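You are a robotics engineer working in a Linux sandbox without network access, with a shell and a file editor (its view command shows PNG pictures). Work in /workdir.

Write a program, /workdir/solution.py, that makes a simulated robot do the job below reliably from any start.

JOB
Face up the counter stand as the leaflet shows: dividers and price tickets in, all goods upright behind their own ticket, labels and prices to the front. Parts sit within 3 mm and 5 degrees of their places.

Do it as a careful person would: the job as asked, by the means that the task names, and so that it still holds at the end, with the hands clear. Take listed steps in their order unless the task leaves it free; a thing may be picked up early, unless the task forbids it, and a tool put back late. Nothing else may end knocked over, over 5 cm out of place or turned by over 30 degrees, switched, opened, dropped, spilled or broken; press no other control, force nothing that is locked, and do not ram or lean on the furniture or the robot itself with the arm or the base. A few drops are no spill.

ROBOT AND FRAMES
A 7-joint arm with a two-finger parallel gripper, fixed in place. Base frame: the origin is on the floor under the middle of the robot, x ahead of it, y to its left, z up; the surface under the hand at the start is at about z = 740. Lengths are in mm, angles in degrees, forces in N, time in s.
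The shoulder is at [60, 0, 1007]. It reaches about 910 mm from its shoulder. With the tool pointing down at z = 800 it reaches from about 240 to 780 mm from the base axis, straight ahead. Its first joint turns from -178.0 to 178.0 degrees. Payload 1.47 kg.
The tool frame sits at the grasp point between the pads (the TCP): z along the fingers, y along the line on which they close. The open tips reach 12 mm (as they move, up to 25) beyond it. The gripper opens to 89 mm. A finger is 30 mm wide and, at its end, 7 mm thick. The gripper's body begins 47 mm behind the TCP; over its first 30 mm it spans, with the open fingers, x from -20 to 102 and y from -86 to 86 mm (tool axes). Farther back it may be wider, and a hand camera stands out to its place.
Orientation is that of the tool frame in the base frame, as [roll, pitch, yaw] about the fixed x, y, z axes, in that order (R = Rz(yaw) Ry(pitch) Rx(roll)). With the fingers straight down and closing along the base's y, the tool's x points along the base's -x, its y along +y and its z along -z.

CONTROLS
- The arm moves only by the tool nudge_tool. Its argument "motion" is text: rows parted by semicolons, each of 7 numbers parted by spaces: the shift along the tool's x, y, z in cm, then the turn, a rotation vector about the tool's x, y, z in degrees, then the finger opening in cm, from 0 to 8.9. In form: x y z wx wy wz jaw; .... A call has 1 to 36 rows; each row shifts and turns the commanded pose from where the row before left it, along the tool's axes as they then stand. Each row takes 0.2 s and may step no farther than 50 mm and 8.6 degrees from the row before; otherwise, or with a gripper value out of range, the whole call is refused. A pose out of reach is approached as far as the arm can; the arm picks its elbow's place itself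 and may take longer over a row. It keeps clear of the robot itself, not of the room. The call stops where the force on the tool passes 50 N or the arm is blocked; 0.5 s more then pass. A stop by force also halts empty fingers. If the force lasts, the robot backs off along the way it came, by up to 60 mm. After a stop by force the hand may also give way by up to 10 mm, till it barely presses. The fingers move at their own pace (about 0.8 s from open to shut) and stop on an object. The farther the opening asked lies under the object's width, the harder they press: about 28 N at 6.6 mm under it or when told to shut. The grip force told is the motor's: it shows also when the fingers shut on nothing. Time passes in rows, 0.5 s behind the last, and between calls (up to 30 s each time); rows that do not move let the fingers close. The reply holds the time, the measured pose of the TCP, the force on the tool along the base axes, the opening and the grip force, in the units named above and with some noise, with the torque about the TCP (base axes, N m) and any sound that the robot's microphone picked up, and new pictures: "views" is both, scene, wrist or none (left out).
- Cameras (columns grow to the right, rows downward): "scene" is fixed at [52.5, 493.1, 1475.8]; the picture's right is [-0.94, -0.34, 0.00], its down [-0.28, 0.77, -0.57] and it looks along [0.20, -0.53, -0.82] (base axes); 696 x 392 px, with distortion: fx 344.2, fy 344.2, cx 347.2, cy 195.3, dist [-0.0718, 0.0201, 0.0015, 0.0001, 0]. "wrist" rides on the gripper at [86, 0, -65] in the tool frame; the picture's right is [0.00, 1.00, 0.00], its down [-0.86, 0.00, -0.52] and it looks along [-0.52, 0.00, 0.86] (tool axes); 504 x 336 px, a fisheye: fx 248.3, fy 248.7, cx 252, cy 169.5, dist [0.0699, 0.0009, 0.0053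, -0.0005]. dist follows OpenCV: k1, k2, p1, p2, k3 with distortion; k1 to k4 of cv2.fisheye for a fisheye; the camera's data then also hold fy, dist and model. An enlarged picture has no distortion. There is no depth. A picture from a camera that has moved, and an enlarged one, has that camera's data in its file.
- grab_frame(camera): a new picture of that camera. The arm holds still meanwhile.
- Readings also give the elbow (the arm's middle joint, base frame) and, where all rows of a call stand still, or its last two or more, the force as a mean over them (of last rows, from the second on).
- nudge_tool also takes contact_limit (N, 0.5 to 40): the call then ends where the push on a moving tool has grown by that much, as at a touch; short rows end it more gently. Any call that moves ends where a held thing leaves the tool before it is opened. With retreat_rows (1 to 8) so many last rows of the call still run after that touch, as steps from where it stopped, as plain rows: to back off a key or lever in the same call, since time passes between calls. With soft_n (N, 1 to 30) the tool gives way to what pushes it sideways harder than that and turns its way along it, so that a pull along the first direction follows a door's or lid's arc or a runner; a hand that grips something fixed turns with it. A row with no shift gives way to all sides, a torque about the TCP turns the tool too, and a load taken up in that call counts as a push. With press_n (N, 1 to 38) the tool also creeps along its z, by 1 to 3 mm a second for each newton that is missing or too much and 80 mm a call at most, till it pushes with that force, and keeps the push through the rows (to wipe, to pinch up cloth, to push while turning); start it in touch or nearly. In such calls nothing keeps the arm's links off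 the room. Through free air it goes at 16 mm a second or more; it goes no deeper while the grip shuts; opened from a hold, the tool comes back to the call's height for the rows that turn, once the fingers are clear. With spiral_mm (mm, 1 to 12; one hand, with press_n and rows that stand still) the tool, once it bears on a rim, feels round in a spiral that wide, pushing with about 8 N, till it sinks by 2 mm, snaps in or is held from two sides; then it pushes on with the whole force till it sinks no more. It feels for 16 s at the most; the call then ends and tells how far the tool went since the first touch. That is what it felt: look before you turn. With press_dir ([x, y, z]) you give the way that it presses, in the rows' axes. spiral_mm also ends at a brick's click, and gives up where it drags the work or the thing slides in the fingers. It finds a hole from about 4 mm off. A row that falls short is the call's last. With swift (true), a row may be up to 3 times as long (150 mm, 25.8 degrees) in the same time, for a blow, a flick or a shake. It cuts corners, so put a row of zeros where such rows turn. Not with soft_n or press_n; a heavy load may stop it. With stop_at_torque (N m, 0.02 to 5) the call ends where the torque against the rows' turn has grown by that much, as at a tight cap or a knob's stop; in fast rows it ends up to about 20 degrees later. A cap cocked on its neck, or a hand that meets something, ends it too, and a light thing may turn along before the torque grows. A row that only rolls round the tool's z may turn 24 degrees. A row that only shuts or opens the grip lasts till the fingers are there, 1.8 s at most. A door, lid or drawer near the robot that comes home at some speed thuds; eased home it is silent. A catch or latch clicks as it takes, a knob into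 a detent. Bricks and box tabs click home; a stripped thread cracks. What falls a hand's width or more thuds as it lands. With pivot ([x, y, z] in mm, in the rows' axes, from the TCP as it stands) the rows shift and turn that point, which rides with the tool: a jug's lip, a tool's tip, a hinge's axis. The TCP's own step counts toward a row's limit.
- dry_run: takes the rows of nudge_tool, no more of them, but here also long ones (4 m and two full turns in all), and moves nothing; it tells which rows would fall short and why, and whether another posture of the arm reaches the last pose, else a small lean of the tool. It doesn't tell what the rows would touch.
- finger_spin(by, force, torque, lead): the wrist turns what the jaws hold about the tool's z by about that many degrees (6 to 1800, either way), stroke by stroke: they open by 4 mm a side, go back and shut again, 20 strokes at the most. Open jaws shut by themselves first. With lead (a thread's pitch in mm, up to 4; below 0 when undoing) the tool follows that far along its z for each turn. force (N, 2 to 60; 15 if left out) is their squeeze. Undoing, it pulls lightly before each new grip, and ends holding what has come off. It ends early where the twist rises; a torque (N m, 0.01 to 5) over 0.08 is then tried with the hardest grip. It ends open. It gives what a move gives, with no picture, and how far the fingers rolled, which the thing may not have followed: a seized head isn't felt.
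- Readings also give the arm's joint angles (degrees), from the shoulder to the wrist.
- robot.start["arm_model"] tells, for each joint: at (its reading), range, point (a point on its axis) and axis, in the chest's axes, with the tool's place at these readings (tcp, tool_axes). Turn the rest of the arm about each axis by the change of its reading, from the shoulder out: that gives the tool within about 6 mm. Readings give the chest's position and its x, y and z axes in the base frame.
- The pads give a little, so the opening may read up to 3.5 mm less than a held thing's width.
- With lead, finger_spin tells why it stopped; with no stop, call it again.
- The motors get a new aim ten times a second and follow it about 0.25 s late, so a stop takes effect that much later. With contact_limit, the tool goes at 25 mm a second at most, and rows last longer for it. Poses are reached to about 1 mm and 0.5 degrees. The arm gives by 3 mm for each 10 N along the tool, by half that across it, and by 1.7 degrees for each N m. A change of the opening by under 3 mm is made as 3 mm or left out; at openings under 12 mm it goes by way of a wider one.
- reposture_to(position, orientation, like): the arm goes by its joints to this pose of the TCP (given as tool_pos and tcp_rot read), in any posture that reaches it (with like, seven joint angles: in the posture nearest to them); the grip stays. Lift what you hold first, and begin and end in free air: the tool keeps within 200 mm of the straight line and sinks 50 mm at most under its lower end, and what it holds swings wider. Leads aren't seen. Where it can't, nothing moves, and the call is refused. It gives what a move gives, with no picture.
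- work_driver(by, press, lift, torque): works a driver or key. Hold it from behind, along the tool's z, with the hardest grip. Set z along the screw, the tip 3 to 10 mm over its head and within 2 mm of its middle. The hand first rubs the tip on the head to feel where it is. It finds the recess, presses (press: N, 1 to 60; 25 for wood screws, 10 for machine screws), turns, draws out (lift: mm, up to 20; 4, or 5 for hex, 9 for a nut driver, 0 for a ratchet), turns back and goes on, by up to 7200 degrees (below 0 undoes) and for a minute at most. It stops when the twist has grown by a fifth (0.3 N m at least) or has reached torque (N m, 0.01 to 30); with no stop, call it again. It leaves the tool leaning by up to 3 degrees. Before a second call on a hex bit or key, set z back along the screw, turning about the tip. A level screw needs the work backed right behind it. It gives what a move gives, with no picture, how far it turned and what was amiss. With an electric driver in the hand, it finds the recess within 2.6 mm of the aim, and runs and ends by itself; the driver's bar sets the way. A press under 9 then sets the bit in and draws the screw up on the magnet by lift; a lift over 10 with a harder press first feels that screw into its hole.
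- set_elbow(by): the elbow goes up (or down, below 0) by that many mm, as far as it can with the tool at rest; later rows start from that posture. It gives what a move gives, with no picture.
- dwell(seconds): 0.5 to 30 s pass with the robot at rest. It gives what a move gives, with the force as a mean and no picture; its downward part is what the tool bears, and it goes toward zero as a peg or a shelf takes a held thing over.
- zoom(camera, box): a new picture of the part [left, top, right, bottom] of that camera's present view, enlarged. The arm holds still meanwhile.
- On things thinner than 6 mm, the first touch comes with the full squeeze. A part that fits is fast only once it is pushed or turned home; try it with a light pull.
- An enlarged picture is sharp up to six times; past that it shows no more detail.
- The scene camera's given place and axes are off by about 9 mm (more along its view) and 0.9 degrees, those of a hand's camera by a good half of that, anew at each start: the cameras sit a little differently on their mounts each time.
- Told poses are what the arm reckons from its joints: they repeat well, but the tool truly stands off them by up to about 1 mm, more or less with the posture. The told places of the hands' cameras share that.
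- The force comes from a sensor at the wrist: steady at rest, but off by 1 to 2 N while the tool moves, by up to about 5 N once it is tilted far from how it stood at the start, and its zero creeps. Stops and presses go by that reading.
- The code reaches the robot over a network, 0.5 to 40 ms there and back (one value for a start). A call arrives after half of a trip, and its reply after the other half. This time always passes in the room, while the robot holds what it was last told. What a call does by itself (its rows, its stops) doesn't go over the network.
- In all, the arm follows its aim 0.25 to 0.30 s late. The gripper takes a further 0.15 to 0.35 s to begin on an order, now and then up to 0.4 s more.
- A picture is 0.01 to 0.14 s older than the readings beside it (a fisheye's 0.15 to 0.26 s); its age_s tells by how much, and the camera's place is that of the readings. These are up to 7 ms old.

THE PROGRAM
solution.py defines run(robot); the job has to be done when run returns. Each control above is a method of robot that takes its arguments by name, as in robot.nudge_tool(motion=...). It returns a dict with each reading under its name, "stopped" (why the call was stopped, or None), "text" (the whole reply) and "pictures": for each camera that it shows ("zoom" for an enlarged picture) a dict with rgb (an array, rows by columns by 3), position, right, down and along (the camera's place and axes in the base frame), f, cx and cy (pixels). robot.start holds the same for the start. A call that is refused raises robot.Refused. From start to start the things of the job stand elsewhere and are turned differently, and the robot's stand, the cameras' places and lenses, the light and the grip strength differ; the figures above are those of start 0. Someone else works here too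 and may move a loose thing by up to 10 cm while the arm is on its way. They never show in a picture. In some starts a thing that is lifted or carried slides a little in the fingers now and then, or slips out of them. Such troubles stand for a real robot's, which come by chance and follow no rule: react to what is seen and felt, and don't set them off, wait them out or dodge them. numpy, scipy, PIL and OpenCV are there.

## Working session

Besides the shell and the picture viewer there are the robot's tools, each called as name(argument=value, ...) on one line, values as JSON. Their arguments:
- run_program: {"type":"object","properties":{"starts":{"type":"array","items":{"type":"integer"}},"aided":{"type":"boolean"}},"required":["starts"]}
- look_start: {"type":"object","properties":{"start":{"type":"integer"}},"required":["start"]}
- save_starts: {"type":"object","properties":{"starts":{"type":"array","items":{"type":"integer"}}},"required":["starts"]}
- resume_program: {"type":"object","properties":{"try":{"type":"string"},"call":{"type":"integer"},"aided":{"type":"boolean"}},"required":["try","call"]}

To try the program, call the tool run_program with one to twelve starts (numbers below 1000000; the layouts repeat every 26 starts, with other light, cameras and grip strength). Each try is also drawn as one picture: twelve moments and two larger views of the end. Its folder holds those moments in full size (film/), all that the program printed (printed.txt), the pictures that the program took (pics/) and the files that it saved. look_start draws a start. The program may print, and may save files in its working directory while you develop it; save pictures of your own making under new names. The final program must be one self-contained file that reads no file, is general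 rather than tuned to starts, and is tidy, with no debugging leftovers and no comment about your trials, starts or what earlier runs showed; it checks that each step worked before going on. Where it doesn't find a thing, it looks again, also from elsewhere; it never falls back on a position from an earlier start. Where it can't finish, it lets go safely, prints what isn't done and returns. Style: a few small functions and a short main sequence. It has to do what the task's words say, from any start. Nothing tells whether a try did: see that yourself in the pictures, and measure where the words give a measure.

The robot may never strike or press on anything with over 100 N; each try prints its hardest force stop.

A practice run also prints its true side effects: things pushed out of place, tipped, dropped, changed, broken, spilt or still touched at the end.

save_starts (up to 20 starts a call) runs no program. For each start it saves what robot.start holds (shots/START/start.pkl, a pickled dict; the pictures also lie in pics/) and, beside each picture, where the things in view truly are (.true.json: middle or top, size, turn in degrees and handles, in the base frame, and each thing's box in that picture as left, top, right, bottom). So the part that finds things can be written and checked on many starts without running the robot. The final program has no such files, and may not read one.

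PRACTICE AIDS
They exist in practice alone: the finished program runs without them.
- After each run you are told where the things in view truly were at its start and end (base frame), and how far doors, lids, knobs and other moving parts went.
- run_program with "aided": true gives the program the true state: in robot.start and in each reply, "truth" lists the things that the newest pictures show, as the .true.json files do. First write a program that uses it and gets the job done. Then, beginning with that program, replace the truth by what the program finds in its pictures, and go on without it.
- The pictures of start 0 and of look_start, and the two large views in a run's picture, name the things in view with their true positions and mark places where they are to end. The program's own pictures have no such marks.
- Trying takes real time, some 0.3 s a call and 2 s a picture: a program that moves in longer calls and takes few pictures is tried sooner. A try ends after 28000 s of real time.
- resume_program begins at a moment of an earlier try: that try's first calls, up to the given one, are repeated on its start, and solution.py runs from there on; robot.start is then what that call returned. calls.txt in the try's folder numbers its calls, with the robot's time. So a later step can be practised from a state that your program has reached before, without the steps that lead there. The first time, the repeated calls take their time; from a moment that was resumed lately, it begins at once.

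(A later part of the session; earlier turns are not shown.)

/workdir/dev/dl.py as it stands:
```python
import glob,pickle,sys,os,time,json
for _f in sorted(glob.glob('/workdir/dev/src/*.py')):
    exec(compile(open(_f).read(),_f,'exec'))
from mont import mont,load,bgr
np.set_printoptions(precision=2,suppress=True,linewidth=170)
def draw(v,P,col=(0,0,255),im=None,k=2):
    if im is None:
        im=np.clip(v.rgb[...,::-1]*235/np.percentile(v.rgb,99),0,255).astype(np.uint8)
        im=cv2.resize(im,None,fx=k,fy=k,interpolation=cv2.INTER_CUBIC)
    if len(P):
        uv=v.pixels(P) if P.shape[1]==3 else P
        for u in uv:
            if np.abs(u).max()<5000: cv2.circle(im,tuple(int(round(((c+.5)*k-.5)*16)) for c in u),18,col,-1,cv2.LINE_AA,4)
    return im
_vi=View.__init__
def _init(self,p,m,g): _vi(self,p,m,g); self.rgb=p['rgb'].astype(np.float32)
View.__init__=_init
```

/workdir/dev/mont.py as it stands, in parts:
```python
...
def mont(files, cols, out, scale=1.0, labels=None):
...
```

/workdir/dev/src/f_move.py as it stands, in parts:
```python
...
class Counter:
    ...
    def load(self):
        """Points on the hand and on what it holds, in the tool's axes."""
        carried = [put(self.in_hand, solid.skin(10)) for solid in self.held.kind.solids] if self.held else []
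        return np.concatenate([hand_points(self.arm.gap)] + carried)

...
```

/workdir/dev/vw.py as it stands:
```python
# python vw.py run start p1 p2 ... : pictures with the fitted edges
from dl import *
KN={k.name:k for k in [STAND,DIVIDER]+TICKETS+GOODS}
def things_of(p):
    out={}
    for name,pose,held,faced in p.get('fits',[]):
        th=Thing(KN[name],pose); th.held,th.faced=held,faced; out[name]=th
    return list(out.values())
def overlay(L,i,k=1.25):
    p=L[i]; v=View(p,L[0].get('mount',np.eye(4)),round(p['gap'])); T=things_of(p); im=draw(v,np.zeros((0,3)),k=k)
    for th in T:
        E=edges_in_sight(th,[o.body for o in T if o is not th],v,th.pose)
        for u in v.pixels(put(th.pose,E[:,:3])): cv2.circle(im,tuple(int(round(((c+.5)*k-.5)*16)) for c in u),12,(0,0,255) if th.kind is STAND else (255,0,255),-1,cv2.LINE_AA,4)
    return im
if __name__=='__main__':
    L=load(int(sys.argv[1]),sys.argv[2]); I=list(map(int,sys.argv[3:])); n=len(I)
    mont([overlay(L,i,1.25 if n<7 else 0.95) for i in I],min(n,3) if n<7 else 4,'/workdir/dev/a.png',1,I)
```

```bash
cd /workdir; cut -c1-170 runs/022_start27/log.txt | grep -v "!! \(inspect\|leave\|take\)"
```

```text
    56 #42   p14     measure divider True 0.70  err [-0.2 -0.8  0. ] yaw 0.9 tilt 0.0/0
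    56 #42   p14   PLAN divider 1 direct lean 0 side -90
    66 #48   p15     measure divider True 0.81 0.71  err [-0.2 -0.7  0.1] yaw -0.4 tilt 0.0/0
    70 #50   p15     lower 0.0 off [-0.6  0.1 -0.4] [-0.   0.  -0.1] F [ 0.1  0.  -0.1] 
    72 #52   p16     held True 0.73 gap 4.0 slid [ 0.9  0.   0.4  0.   0.3 -0. ] err [-0.3 -1.2 -0.9] yaw -0.3 tilt 0.3/0
    75 #55   p17     held True 0.80 gap 4.0 slid [ 1.6 -0.   1.3 -0.  -1.   0. ] err [-0.5 -1.1 -1.2] yaw -0.3 tilt 1.0/0
    85 #60   p18     held True 0.81 gap 4.0 slid [ 0.6 -0.8  0.4  0.1 -0.3 -0. ] err [ 1.3 -0.3 -0.2] yaw -0.4 tilt 2.2/2
    85 #60   p18     stand None 0.91 err [ 1.2 -0.3 -0.1] yaw -0.5 tilt 0.1/0
    91 #62   p18     lower 0.0 off [-0.3  0.4 -0. ] [ 0.1  0.  -0.1] F [ 0.  -0.3 -0.4] 
    91 #63   p19     held True 0.89 gap 4.0 slid [ 2.2 -0.5  1.5  0.3 -1.9 -0.1] err [ 0.1 -0.8 -2.1] yaw -0.3 tilt 4.5/3
    91 #63   p19     stand None 0.89 err [ 1.  -0.2 -0.1] yaw -0.5 tilt 0.1/0
    96 #65   p19     lower 0.0 off [ 0.3  0.3 -0.4] [-0.  -0.2 -0.1] F [ 0.  -0.3 -0.6] 
   109 #72   p20   !! measure_stand the stand is not where it was 0.46
   137 #88   p24     stand None 0.93 err [ 1.1 -0.5 -0.1] yaw -0.5 tilt 0.0/0
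   137 #88   p24   SEARCHED stand [(array([340., 483., 795.]), np.True_)]
   145 #92   p25   !! measure_stand the stand is not where it was 0.46
   173 #108  p29     stand None 0.97 err [ 1.1 -0.3 -0.1] yaw -0.5 tilt 0.0/0
   173 #108  p29   SEARCHED stand [(array([340., 483., 795.]), np.True_)]
   182 #112  p30   !! measure_stand the stand is not where it was 0.47
   209 #128  p34     stand None 0.95 err [ 1.3 -0.5 -0.1] yaw -0.5 tilt 0.0/0
   209 #128  p34   SEARCHED stand [(array([340., 483., 795.]), np.True_)]
   218 #132  p35     stand None 0.68 err [ 1.1 -0.2 -0.1] yaw -0.4 tilt 0.0/0
   218 #133  p36     measure divider True 0.76  err [ 1.3 -0.7 -0.6] yaw -0.1 tilt 1.0/0
   218 #133  p36   SITS divider 1 True [ 0.6 -0.  -0.7 -0.7 -0.7  0.3]
   224 #137  p37     measure divider False 0.45  err [-0.1 -2.8  0. ] yaw 0.0 tilt 0.0/0
   230 #141  p38     measure divider True 0.68  err [-1.4 -1.5  0. ] yaw -1.1 tilt 0.0/0
   230 #141  p38   PLAN divider 2 direct lean 0 side -90
   235 #146  p39     measure divider True 0.89 0.33  err [-0.2  0.4 -0.3] yaw -0.4 tilt 0.0/0
   239 #148  p39     lower 0.0 off [ 0.2 -1.  -0.1] [-0.2  0.1  0.1] F [0.4 0.2 0. ] 
   242 #150  p40     held True 0.89 gap 4.0 slid [ 1.7  0.1  0.1 -0.  -0.3  0. ] err [-0.5 -0.7 -0.4] yaw -0.5 tilt 0.3/0
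   245 #153  p41     held True 0.91 gap 4.0 slid [ 3.2  0.2  0.6  0.1 -1.9 -0.1] err [-1.  -1.5 -2.2] yaw -0.5 tilt 1.8/0
   254 #158  p42     held True 0.81 gap 4.0 slid [ 2.5 -1.   0.2  0.1 -1.7 -0.1] err [ 1.  -0.6 -1.9] yaw -0.5 tilt 2.8/1
   254 #158  p42     stand None 0.87 err [ 1.3 -0.2 -0.1] yaw -0.5 tilt 0.0/0
   260 #160  p42     lower 0.0 off [-0.1  0.6 -0.4] [0.  0.2 0. ] F [ 0.3  0.  -0.7] 
   260 #161  p43     held True 0.90 gap 4.0 slid [ 2.3 -0.6  0.4  0.2 -1.6 -0.2] err [ 0.7 -0.7 -1.2] yaw -0.4 tilt 2.7/1
   260 #161  p43     stand None 0.75 err [ 1.2 -0.2 -0.1] yaw -0.5 tilt 0.0/0
   265 #163  p43     lower 0.0 off [0.1 0.1 0.3] [ 0.2 -0.4 -0. ] F [-0.3 -0.4 -0.6] 
   278 #170  p44     stand None 0.87 err [ 1.  -0.5 -0.1] yaw -0.4 tilt 0.0/0
   278 #171  p45     measure divider True 0.79  err [ 0.6 -0.6 -1.1] yaw 0.9 tilt 1.1/0
   278 #171  p45   SITS divider 2 True [ 0.8 -0.8 -1.3 -0.7 -0.8  0.3]
   284 #175  p46     measure divider True 0.74  err [ 1.4 -1.9 -0. ] yaw 1.9 tilt 0.0/0
   284 #175  p46   PLAN divider 3 direct lean 0 side 90
   289 #180  p47     measure divider True 0.80 0.77  err [-0.2 -1.3 -0.1] yaw -0.5 tilt 0.0/0
   294 #182  p47     lower 0.0 off [-0.2 -0.2  0.6] [-0.1 -0.  -0.1] F [ 0.2 -0.2  0. ] 
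   296 #184  p48     held False 0.60 gap 4.0 slid [ 0.2  0.  -0.6 -0.   0.   0. ] err [-0.3 -1.3 -1.1] yaw -0.4 tilt 0.1/0
   299 #187  p49     held True 0.68 gap 4.0 slid [ 0.2 -0.7  0.2 -0.5  0.1 -0.1] err [ 0.  -1.  -1.8] yaw -0.3 tilt 0.6/0
   305 #192  p50     held True 0.82 gap 4.0 slid [-0.   0.2  0.1 -0.4  0.4  0.1] err [ 0.2 -0.6 -1.5] yaw -0.4 tilt 3.5/3
   305 #192  p50     stand None 0.77 err [ 1.  -0.4 -0.1] yaw -0.5 tilt 0.0/0
   311 #194  p50     lower 0.0 off [ 0.5 -0.1 -0.2] [ 0.1 -0.2 -0. ] F [ 0.2 -0.2 -0.6] 
   311 #195  p51     held True 0.80 gap 4.0 slid [-0.1  0.2  0.1 -0.1  0.3  0. ] err [ 0.1 -0.9 -1.1] yaw -0.4 tilt 2.8/2
   311 #195  p51     stand None 0.64 err [ 0.8 -0.2 -0.1] yaw -0.5 tilt 0.0/0
   316 #197  p51     lower 0.0 off [-0.   0.2  0.8] [-0.  -0.5 -0.1] F [-2.4 -1.9  0.5] 
   325 #204  p52     stand None 0.82 err [ 0.8 -0.2 -0.1] yaw -0.4 tilt 0.0/0
   325 #205  p53     measure divider True 0.75  err [ 0.8  0.3 -0.9] yaw 0.1 tilt 0.9/0
   325 #205  p53   SITS divider 3 True [ 1.1 -0.6 -1.1 -0.4 -0.8  0.5]
   329 #209  p54     measure soy sauce ticket True 0.64  err [ 1.1  0.9 -0. ] yaw -0.5 tilt 0.0/0
   329 #209  p54     measure soy sauce ticket True 0.64 faced err [ 1.1  0.9 -0. ] yaw -0.5 tilt 0.0/0
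   329 #209  p54   PLAN soy sauce ticket direct lean 0 side 90
   335 #214  p55     measure soy sauce ticket True 1.00 0.70 faced err [ 0.6  0.8 -0.3] yaw -0.0 tilt 0.0/0
   339 #216  p55     lower 0.0 off [-0.4  0.4 -0.6] [ 0.1 -0.1 -0. ] F [ 0.  -0.1  0. ] 
   341 #218  p56     held False 0.59 gap 2.9 slid [-0.1  0.   0.6  0.   0.1 -0. ] err [ 0.8  0.8 -0.3] yaw -0.0 tilt 0.1/0
   344 #221  p57     held True 0.97 gap 2.9 slid [-0.5  0.2  0.8  0.1  0.7  0.1] err [ 0.4 -0.1 -0.9] yaw -0.1 tilt 0.6/0
   350 #226  p58     held True 0.84 gap 2.9 slid [-0.2 -0.1  0.2  0.1 -0.1 -0. ] err [ 0.   0.6 -0.1] yaw -0.4 tilt 0.7/1
   350 #226  p58     stand None 0.65 err [ 1.3 -0.3 -0.1] yaw -0.5 tilt 0.0/0
   358 #228  p58     lower 0.0 off [ 0.1  0.1 -0.3] [ 0.2 -0.1 -0. ] F [ 0.3  0.  -0.2] 
   358 #229  p59     held True 0.80 gap 2.9 slid [-0.1  0.2  1.4  0.1  0.6 -0. ] err [ 0.   1.  -1.1] yaw -0.5 tilt 0.6/0
   358 #229  p59     stand None 0.81 err [ 1.2 -0.3 -0.1] yaw -0.6 tilt 0.0/0
   362 #231  p59     lower 0.0 off [ 0.4 -0.4  0.2] [-0.4 -0.2  0.4] F [-0.1 -0.1 -0.1] 
   375 #238  p60     stand None 0.88 err [ 0.8 -0.1 -0.1] yaw -0.4 tilt 0.0/0
   375 #239  p61     measure soy sauce ticket True 0.96 faced err [ 0.1  0.6 -1. ] yaw 0.5 tilt 1.4/0
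   375 #239  p61     measure soy sauce ticket True 0.96 faced err [ 0.   0.6 -1.4] yaw 0.5 tilt 2.2/0
   375 #239  p61   SITS soy sauce ticket True [ 0.5 -0.4 -1.  -0.5 -2.2 -0.1]
   383 #243  p62     measure vinegar ticket True 0.89  err [ 0.7  0.4 -0. ] yaw -0.5 tilt 0.0/0
   383 #243  p62     measure vinegar ticket True 0.89 faced err [ 0.7  0.4 -0. ] yaw -0.5 tilt 0.0/0
   383 #243  p62   PLAN vinegar ticket direct lean 0 side 90
   389 #248  p63     measure vinegar ticket True 0.68 0.67 faced err [ 0.6  1.1 -0.2] yaw -0.2 tilt 0.0/0
   393 #250  p63     lower 0.0 off [-0.  -1.  -0.5] [ 0.   0.1 -0. ] F [ 0.2 -0.1  0.2] 
   395 #252  p64     held False 0.55 gap 2.9 slid [ 0.1  0.  -0.4 -0.  -0.1  0. ] err [ 0.1  1.1 -0.2] yaw -0.2 tilt 0.0/0
   398 #255  p65     held True 0.93 gap 2.9 slid [-0.1  0.1 -0.2 -0.2  0.2  0. ] err [ 0.5  1.4 -1. ] yaw -0.2 tilt 0.4/0
   404 #260  p66     held True 0.97 gap 2.9 slid [-0.2  0.2  3.  -0.1  0.3 -0. ] err [ 0.8  0.6 -0.3] yaw -0.3 tilt 0.2/0
   404 #260  p66     stand None 0.61 err [ 1.5 -0.3 -0.1] yaw -0.6 tilt 0.0/0
   412 #262  p66     lower 0.0 off [-0.   1.   0.1] [ 0.1 -0.1 -0. ] F [ 0.2  0.1 -0.2] 
   412 #263  p67     held True 0.87 gap 2.9 slid [-0.4  0.2  2.9  0.1  1.5  0. ] err [ 0.6  1.7 -0.3] yaw 0.4 tilt 1.2/0
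   412 #263  p67     stand None 0.86 err [ 1.1 -0.  -0.1] yaw -0.6 tilt 0.0/0
   414 #264  p67     lower 9.2 off [-0.4  0.2 -9.2] [0.2 0.  0. ] F [ 0.3 -0.2  0.3] stopped in row 5: the force on the tool changed by as much a
   418 #267  p68     held True 0.89 gap 2.9 slid [ 0.   0.1  2.8 -0.2  0.4 -0. ] err [0.5 0.8 0. ] yaw 0.4 tilt 1.1/1
   418 #267  p68     stand None 0.67 err [ 1.6 -0.3 -0.1] yaw -0.7 tilt 0.0/0
   425 #269  p68     lower 0.0 off [-0.2  0.   0.6] [-0.   0.3  0. ] F [ 0.1 -0.1  0. ] 
   425 #270  p69     held True 0.87 gap 2.9 slid [ 0.   0.2  3.9 -0.1  0.6  0. ] err [ 0.6  0.8 -0.9] yaw 0.3 tilt 0.5/0
   425 #270  p69     stand None 0.78 err [ 0.9 -0.3 -0.1] yaw -0.6 tilt 0.0/0
   429 #272  p69     lower 0.0 off [ 0.2  0.3 -0.4] [-0.  -0.  -0.3] F [ 0.3  0.  -0.1] 
   441 #279  p70     stand None 0.90 err [ 1.1 -0.1 -0.1] yaw -0.4 tilt 0.0/0
   441 #280  p71     measure vinegar ticket True 0.97 faced err [ 0.8  0.6 -3.3] yaw -0.4 tilt 0.2/0
   441 #280  p71     measure vinegar ticket True 0.97 faced err [ 0.6  0.6 -3.5] yaw -0.4 tilt 0.1/0
   441 #280  p71   SITS vinegar ticket False [-0.5 -0.7 -3.2  0.1  0.1  0. ]
   441 #280  p71   PLAN vinegar ticket direct lean 0 side 90
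   452 #286  p72     measure vinegar ticket True 1.00 0.88 faced err [ 0.7  0.4 -0.7] yaw -0.3 tilt 0.4/0
   456 #288  p72     lower 0.0 off [-0.1  0.2  0.4] [ 0.1 -0.2  0.1] F [ 0.   0.6 -0.2] 
   458 #290  p73     held True 0.83 gap 2.9 slid [ 0.3  0.3 -0.3  0.3  0.3  0.1] err [ 0.2  1.3 -0.8] yaw -0.5 tilt 0.6/1
   461 #293  p74     held True 0.95 gap 2.9 slid [ 0.2  0.1 -1.4  0.1  0.7  0. ] err [0.9 1.2 0.8] yaw -0.4 tilt 0.4/0
   463 #295  p75     held True 0.93 gap 2.9 slid [-0.1  0.2 -0.7  0.1  0.8  0. ] err [ 0.7  0.8 -0.6] yaw -0.4 tilt 0.4/0
   463 #295  p75     stand None 0.70 err [ 1.3 -0.5 -0.1] yaw -0.7 tilt 0.0/0
   471 #297  p75     lower 0.0 off [ 0.3  0.4 -0.3] [-0.  -0.2 -0.2] F [ 0.1  0.2 -0.1] 
   471 #298  p76     held True 0.84 gap 2.9 slid [ 0.  -0.1 -1.   0.1  0.8 -0. ] err [0.8 0.7 0.2] yaw -0.4 tilt 0.2/0
   471 #298  p76     stand None 0.82 err [ 1.2  0.2 -0.1] yaw -0.7 tilt 0.0/0
   474 #300  p76     lower 0.0 off [ 0.1 -0.4 -0.9] [ 0.1 -0.1  0.2] F [-0.1 -0.1  2. ] 
   487 #307  p77     stand None 0.88 err [ 0.9 -0.3 -0.1] yaw -0.4 tilt 0.0/0
   487 #308  p78     measure vinegar ticket True 1.00 faced err [ 0.6  0.  -3.3] yaw -0.4 tilt 0.2/0
   487 #308  p78     measure vinegar ticket True 1.00 faced err [ 0.5  0.  -3.4] yaw -0.4 tilt 0.2/0
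   487 #308  p78   SITS vinegar ticket False [-0.2 -0.3 -3.  -0.   0.2 -0. ]
   487 #308  p78   PLAN vinegar ticket direct lean 0 side 90
   497 #314  p79     measure vinegar ticket True 0.96 0.92 faced err [-0.  -0.1 -1.1] yaw -0.3 tilt 0.6/0
   501 #316  p79     lower 0.0 off [-0.2 -0.   0. ] [-0.1 -0.1 -0.2] F [0.  0.1 0.1] 
   503 #318  p80     held True 0.90 gap 2.9 slid [ 0.4 -0.1  0.1 -0.1 -0.1 -0. ] err [-0.  -0.  -1.2] yaw -0.1 tilt 0.7/0
   507 #321  p81     held True 0.94 gap 2.9 slid [ 0.   0.   0.2 -0.2  1.2  0. ] err [ 0.   0.3 -0.9] yaw -0.1 tilt 0.7/0
   509 #323  p82     held True 0.94 gap 2.9 slid [ 0.3  0.1  0.4 -0.2 -0.2 -0. ] err [ 0.2  0.6 -1.5] yaw -0.1 tilt 1.3/1
   509 #323  p82     stand None 0.63 err [ 1.7 -0.2 -0.1] yaw -0.6 tilt 0.0/0
   516 #325  p82     lower 0.0 off [ 0.2 -0.5 -0.3] [-0.1  0.1 -0. ] F [ 0.1 -0.2  0.5] 
   516 #326  p83     held True 0.90 gap 2.9 slid [ 0.7  0.2 -0.2 -0.  -0.7 -0. ] err [ 0.2 -0.1 -1.3] yaw 0.4 tilt 0.4/1
   516 #326  p83     stand None 0.89 err [ 1.3  0.  -0.1] yaw -0.7 tilt 0.0/0
   520 #328  p83     lower 0.3 off [-0.1  0.3 -0.3] [-0.   0.1  0.3] F [0.  0.1 0.5] stopped in row 6: the force on the tool changed by as much a
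   532 #335  p84     stand None 0.90 err [ 0.9 -0.3 -0.1] yaw -0.4 tilt 0.0/0
   532 #336  p85     measure vinegar ticket True 1.00 faced err [ 0.2  0.2 -1.2] yaw 0.6 tilt 0.3/0
   532 #336  p85     measure vinegar ticket True 1.00 faced err [-0.1  0.2 -1.4] yaw 0.6 tilt 0.7/0
   532 #336  p85   SITS vinegar ticket True [-0.9 -0.2 -1.  -0.2  0.7  0. ]
   541 #340  p86     measure sugar ticket True 0.93  err [ 0.8  0.4 -0. ] yaw -0.6 tilt 0.0/0
   541 #340  p86     measure sugar ticket True 0.93 faced err [ 0.7  0.4 -0. ] yaw -0.6 tilt 0.0/0
   541 #340  p86   PLAN sugar ticket direct lean 0 side 90
   547 #345  p87     measure sugar ticket True 1.00 1.00 faced err [ 0.5  0.4 -0.3] yaw -0.3 tilt 0.0/0
   551 #347  p87     lower 0.0 off [-0.1 -0.4 -0.1] [ 0.2 -0.1  0.3] F [ 0.2  0.1 -0.1] 
   553 #349  p88     held True 0.63 gap 2.9 slid [ 0.2 -0.   0.2 -0.   0.3 -0. ] err [-0.   0.6 -0.4] yaw 0.4 tilt 0.2/0
   556 #352  p89     held True 0.94 gap 2.9 slid [ 0.   0.2  0.4 -0.2  0.9  0. ] err [ 0.5  0.5 -0.4] yaw 0.4 tilt 0.8/0
   563 #357  p90     held True 0.92 gap 2.9 slid [-0.2 -0.2  0.6 -0.3  0.7 -0.1] err [ 0.6  0.5 -1. ] yaw -0.2 tilt 0.2/1
   563 #357  p90     stand None 0.74 err [ 1.5 -0.4 -0.1] yaw -0.5 tilt 0.1/0
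   570 #359  p90     lower 0.0 off [ 0.  -0.4 -0. ] [-0.2 -0.   0.2] F [ 0.1  0.1 -0.1] 
   570 #360  p91     held True 0.88 gap 2.9 slid [ 0.3 -0.3  0.4 -0.1 -0.3 -0.1] err [-0.3  0.7 -1.1] yaw 0.3 tilt 1.0/1
   570 #360  p91     stand None 0.86 err [ 1.2  0.3 -0.1] yaw -0.7 tilt 0.1/0
   574 #362  p91     lower 0.0 off [-0.8 -0.7 -0.3] [-0.3  0.1 -0.3] F [ 0.1 -0.1  0.2] 
   586 #369  p92     stand None 0.90 err [ 1.2 -0.4 -0.1] yaw -0.5 tilt 0.2/0
   586 #370  p93     measure sugar ticket True 1.00 faced err [ 0.5  0.5 -0.6] yaw -0.6 tilt 0.5/0
   586 #370  p93     measure sugar ticket True 1.00 faced err [ 0.4  0.5 -0.6] yaw -0.6 tilt 0.7/0
   586 #370  p93   SITS sugar ticket True [-0.6 -0.7 -0.3  0.3  0.6 -0.1]
   595 #374  p94     measure salt ticket True 0.63  err [ 1.1  1.5 -0. ] yaw -0.5 tilt 0.0/0
   595 #374  p94     measure salt ticket True 0.57 faced err [ 1.1  1.5 -0. ] yaw -0.4 tilt 0.0/0
   595 #374  p94   PLAN salt ticket direct lean 0 side 90
   601 #379  p95     measure salt ticket True 0.72 0.68 faced err [ 0.8  1.4 -0.2] yaw 0.1 tilt 0.0/0
   605 #381  p95     lower 0.0 off [ 0.4 -0.2 -0.2] [-0.1 -0.2  0.1] F [0.2 0.  0.1] 
   607 #383  p96     held False 0.60 gap 2.9 slid [-0.3  0.   0.2  0.   0.2 -0. ] err [ 0.   0.7 -0.2] yaw 0.0 tilt 0.1/0
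   610 #386  p97     held True 0.90 gap 2.9 slid [-0.5  0.3 -0.4  0.1  0.1  0. ] err [ 0.9  0.8 -0.2] yaw -0.0 tilt 0.1/0
   614 #391  p98     held True 0.93 gap 2.9 slid [-0.1  0.1  0.9 -0.  -0.6 -0. ] err [ 0.4  0.3 -1.1] yaw -0.3 tilt 0.8/0
   614 #391  p98     stand None 0.70 err [ 0.9 -0.4 -0.1] yaw -0.4 tilt 0.3/0
   622 #393  p98     lower 0.0 off [0.3 0.4 0.3] [0.1 0.1 0.2] F [ 0.2  0.1 -0.1] 
   622 #394  p99     held True 0.90 gap 2.9 slid [-0.6  0.   0.  -0.2  1.3  0. ] err [-0.1  1.2 -0.7] yaw 0.4 tilt 2.0/1
   622 #394  p99     stand None 0.61 err [ 0.6 -0.1 -0.1] yaw -0.4 tilt 0.6/0
   626 #396  p99     lower 0.0 off [-0.  -0.4 -1.3] [0.3 0.2 0.3] F [ 2.1 -1.5  2. ] 
   638 #403  p100    stand None 0.94 err [ 0.7 -0.4 -0.1] yaw -0.5 tilt 1.0/0
   638 #404  p101    measure salt ticket True 1.00 faced err [ 1.2  0.5 -0.2] yaw -0.5 tilt 1.4/0
   638 #404  p101    measure salt ticket True 1.00 faced err [ 1.   0.5 -0.2] yaw -0.5 tilt 1.4/0
   638 #404  p101  SITS salt ticket True [-0.6 -0.5  0.1  0.   0.5 -0.1]
   644 #408  p102    measure sugar jar True 0.80  err [-0.1  0.6  0.3] yaw -175.0 tilt 0.0/0
   644 #408  p102    measure sugar jar True 0.90 faced err [-0.1  0.7  0.2] yaw 0.2 tilt 0.0/0
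   644 #408  p102  PLAN back sugar jar direct lean 0 side -15
   655 #413  p103    measure sugar jar True 0.88 0.90 faced err [-0.4  0.6  0.6] yaw 0.4 tilt 0.0/0
   659 #415  p103    lower 0.0 off [ 0.1  0.5 -0.1] [-0.   0.   0.1] F [0. 0. 0.] 
   661 #417  p104    held True 0.77 gap 50.8 slid [ 0.2 -0.6  0.4 -0.1 -0.3  0.2] err [-0.4  0.8  0.5] yaw 0.1 tilt 0.3/0
   665 #420  p105    held True 0.78 gap 50.8 slid [-0.1 -0.7  0.8 -0.3 -0.3  0.1] err [-0.3  0.4  0.2] yaw 0.2 tilt 0.3/0
   674 #425  p106    held True 0.84 gap 50.4 slid [ 0.2 -0.3  1.5  0.2  0.4  3.6] err [ 0.4  0.5 -0.6] yaw -0.7 tilt 0.8/0
   674 #425  p106    stand None 0.72 err [ 1.8 -0.2 -0.1] yaw -0.4 tilt 1.8/0
   680 #427  p106    lower 0.0 off [-0.2  0.4  0.9] [-0.1  0.3  0.1] F [ 0.  -0.1 -1.4] 
   680 #428  p107    held True 0.81 gap 50.4 slid [-0.1 -0.1  1.2 -0.4  0.2  2.9] err [-0.1 -0.5 -0. ] yaw 0.3 tilt 0.7/0
   680 #428  p107    stand None 0.75 err [ 3.8 -0.5 -0.2] yaw -0.3 tilt 3.1/0
   683 #430  p107    lower 0.0 off [-0.1 -0.  -0.8] [-0.1 -0.1  0. ] F [-0.2 -0.5  1.6] 
   695 #436  p108    stand None 0.55 err [-3.7 -1.4 -0.3] yaw -0.7 tilt 5.4/0
   695 #437  p109    measure sugar jar True 0.99 faced err [ 0.9 -1.1  0.7] yaw -0.5 tilt 7.0/0
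   695 #437  p109    measure sugar jar True 0.99 faced err [ 1.  -1.2  0.8] yaw -0.4 tilt 7.0/0
   695 #437  p109  SITS back sugar jar False [ 8.9  0.9  1.8 -0.  -0.   0.7]
   695 #437  p109  PLAN back sugar jar direct lean 0 side 15
   706 #441  p110    measure sugar jar False 0.00 faced err [ 1.  -1.2  0.8] yaw -0.4 tilt 7.0/0
   722 #451  p113  SEARCHED sugar jar [(array([128., 588., 795.]), np.True_)]
   730 #454  p114    measure sugar jar True 0.79  err [-1.2 -0.1 -0.2] yaw -91.0 tilt 0.0/0
   730 #454  p114    measure sugar jar True 0.81 faced err [-1.2 -0.1 -0.2] yaw 0.1 tilt 0.0/0
   730 #454  p114  PLAN back sugar jar direct lean 0 side -105
   738 #459  p115    measure sugar jar True 0.93 0.89 faced err [-1.  -0.1  0.4] yaw 0.0 tilt 0.0/0
   743 #461  p115    lower 0.0 off [-0.1  0.7  0.7] [-0.   0.1  0. ] F [ 0.  -0.3 -0.1] 
   745 #463  p116    held True 0.87 gap 50.8 slid [ 0.2 -0.  -0.3 -0.1 -0.1 -0.3] err [-0.7  0.   0.2] yaw 0.3 tilt 0.1/0
   749 #466  p117    held False 0.25 0.35 gap 39.6 slid [ 0.2 -0.  -0.3 -0.1 -0.1 -0.3] err [ 7.7 -6.2 35.8] yaw -0.7 tilt 0.0/0
   776 #481  p120  SEARCHED sugar jar [(array([117., 583., 794.]), np.True_)]
   786 #484  p121    measure sugar jar True 0.79  err [-0.9  0.2 -1. ] yaw -92.0 tilt 0.0/0
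   786 #484  p121    measure sugar jar True 0.84 faced err [-0.7  0.2 -0.8] yaw -0.2 tilt 0.0/0
   786 #484  p121  PLAN back sugar jar direct lean 0 side -105
   796 #489  p122    measure sugar jar True 0.96 0.92 faced err [-0.3  0.3  0.1] yaw -0.6 tilt 0.0/0
   801 #491  p122    lower 0.0 off [-0.3  0.1  0.6] [-0.1 -0.   0.1] F [-0.2 -0.3  0.1] 
   803 #493  p123    held True 0.87 gap 50.8 slid [ 0.2 -0.  -0.2 -0.2  0.  -0.2] err [-0.5  0.3 -0. ] yaw -0.2 tilt 0.1/0
   806 #496  p124    held True 0.85 gap 50.8 slid [-0.1  0.1  0.1 -0.1  0.1  0.2] err [-0.5  0.1 -0.2] yaw -0.6 tilt 0.1/0
   815 #501  p125    held True 0.81 gap 50.8 slid [ 0.2 -0.4 -1.7  0.4  0.8 -0.6] err [ 0.9 -0.8  0.2] yaw 0.5 tilt 0.1/0
   815 #501  p125  !! measure_stand the stand is not where it was 0.12
   838 #518  p128  !! search the stand was not found 0.44 0.36 0.46 0.32 0.37 0.30 0.52 0.21 0.30 0.23 0.17 0.21 0.24 0.10
   849 #524  p129    held True 0.82 gap 50.8 slid [ 0.  -0.7 -2.3  0.7  1.7 -0.4] err [ 0.9 -0.5  0.2] yaw -0.4 tilt 0.2/0
   849 #524  p129  !! measure_stand the stand is not where it was 0.18
   872 #541  p132  !! search the stand was not found 0.49 0.36 0.51 0.29 0.37 0.42 0.31 0.25 0.27 0.26 0.18 0.14 0.33 0.16
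   883 #547  p133    held True 0.78 gap 50.8 slid [-0.2 -0.5 -2.4  0.8  2.6 -0.4] err [ 1.  -0.4 -0.2] yaw -0.3 tilt 0.2/0
   883 #547  p133  !! measure_stand the stand is not where it was 0.25
```

```bash
cd /workdir/dev; python - <<'E'
from vw import *
L=load(22,27)
L[20]['fits']=[f for f in L[19]['fits'] if f[0]=='stand']
mont([overlay(L,i) for i in (20,36,37,71,109,117)],3,'a.png',1,(20,36,37,71,109,117))
E
grep -n "sound\|left\|stopped" ../runs/022_start27/calls.txt | head; sed -n 464,468p ../runs/022_start27/calls.txt | cut -c1-300
```

```text
464 747.5 s nudge_tool
465 748.8 s nudge_tool
466 748.8 s zoom
467 750.3 s reposture_to
468 755.8 s reposture_to
```

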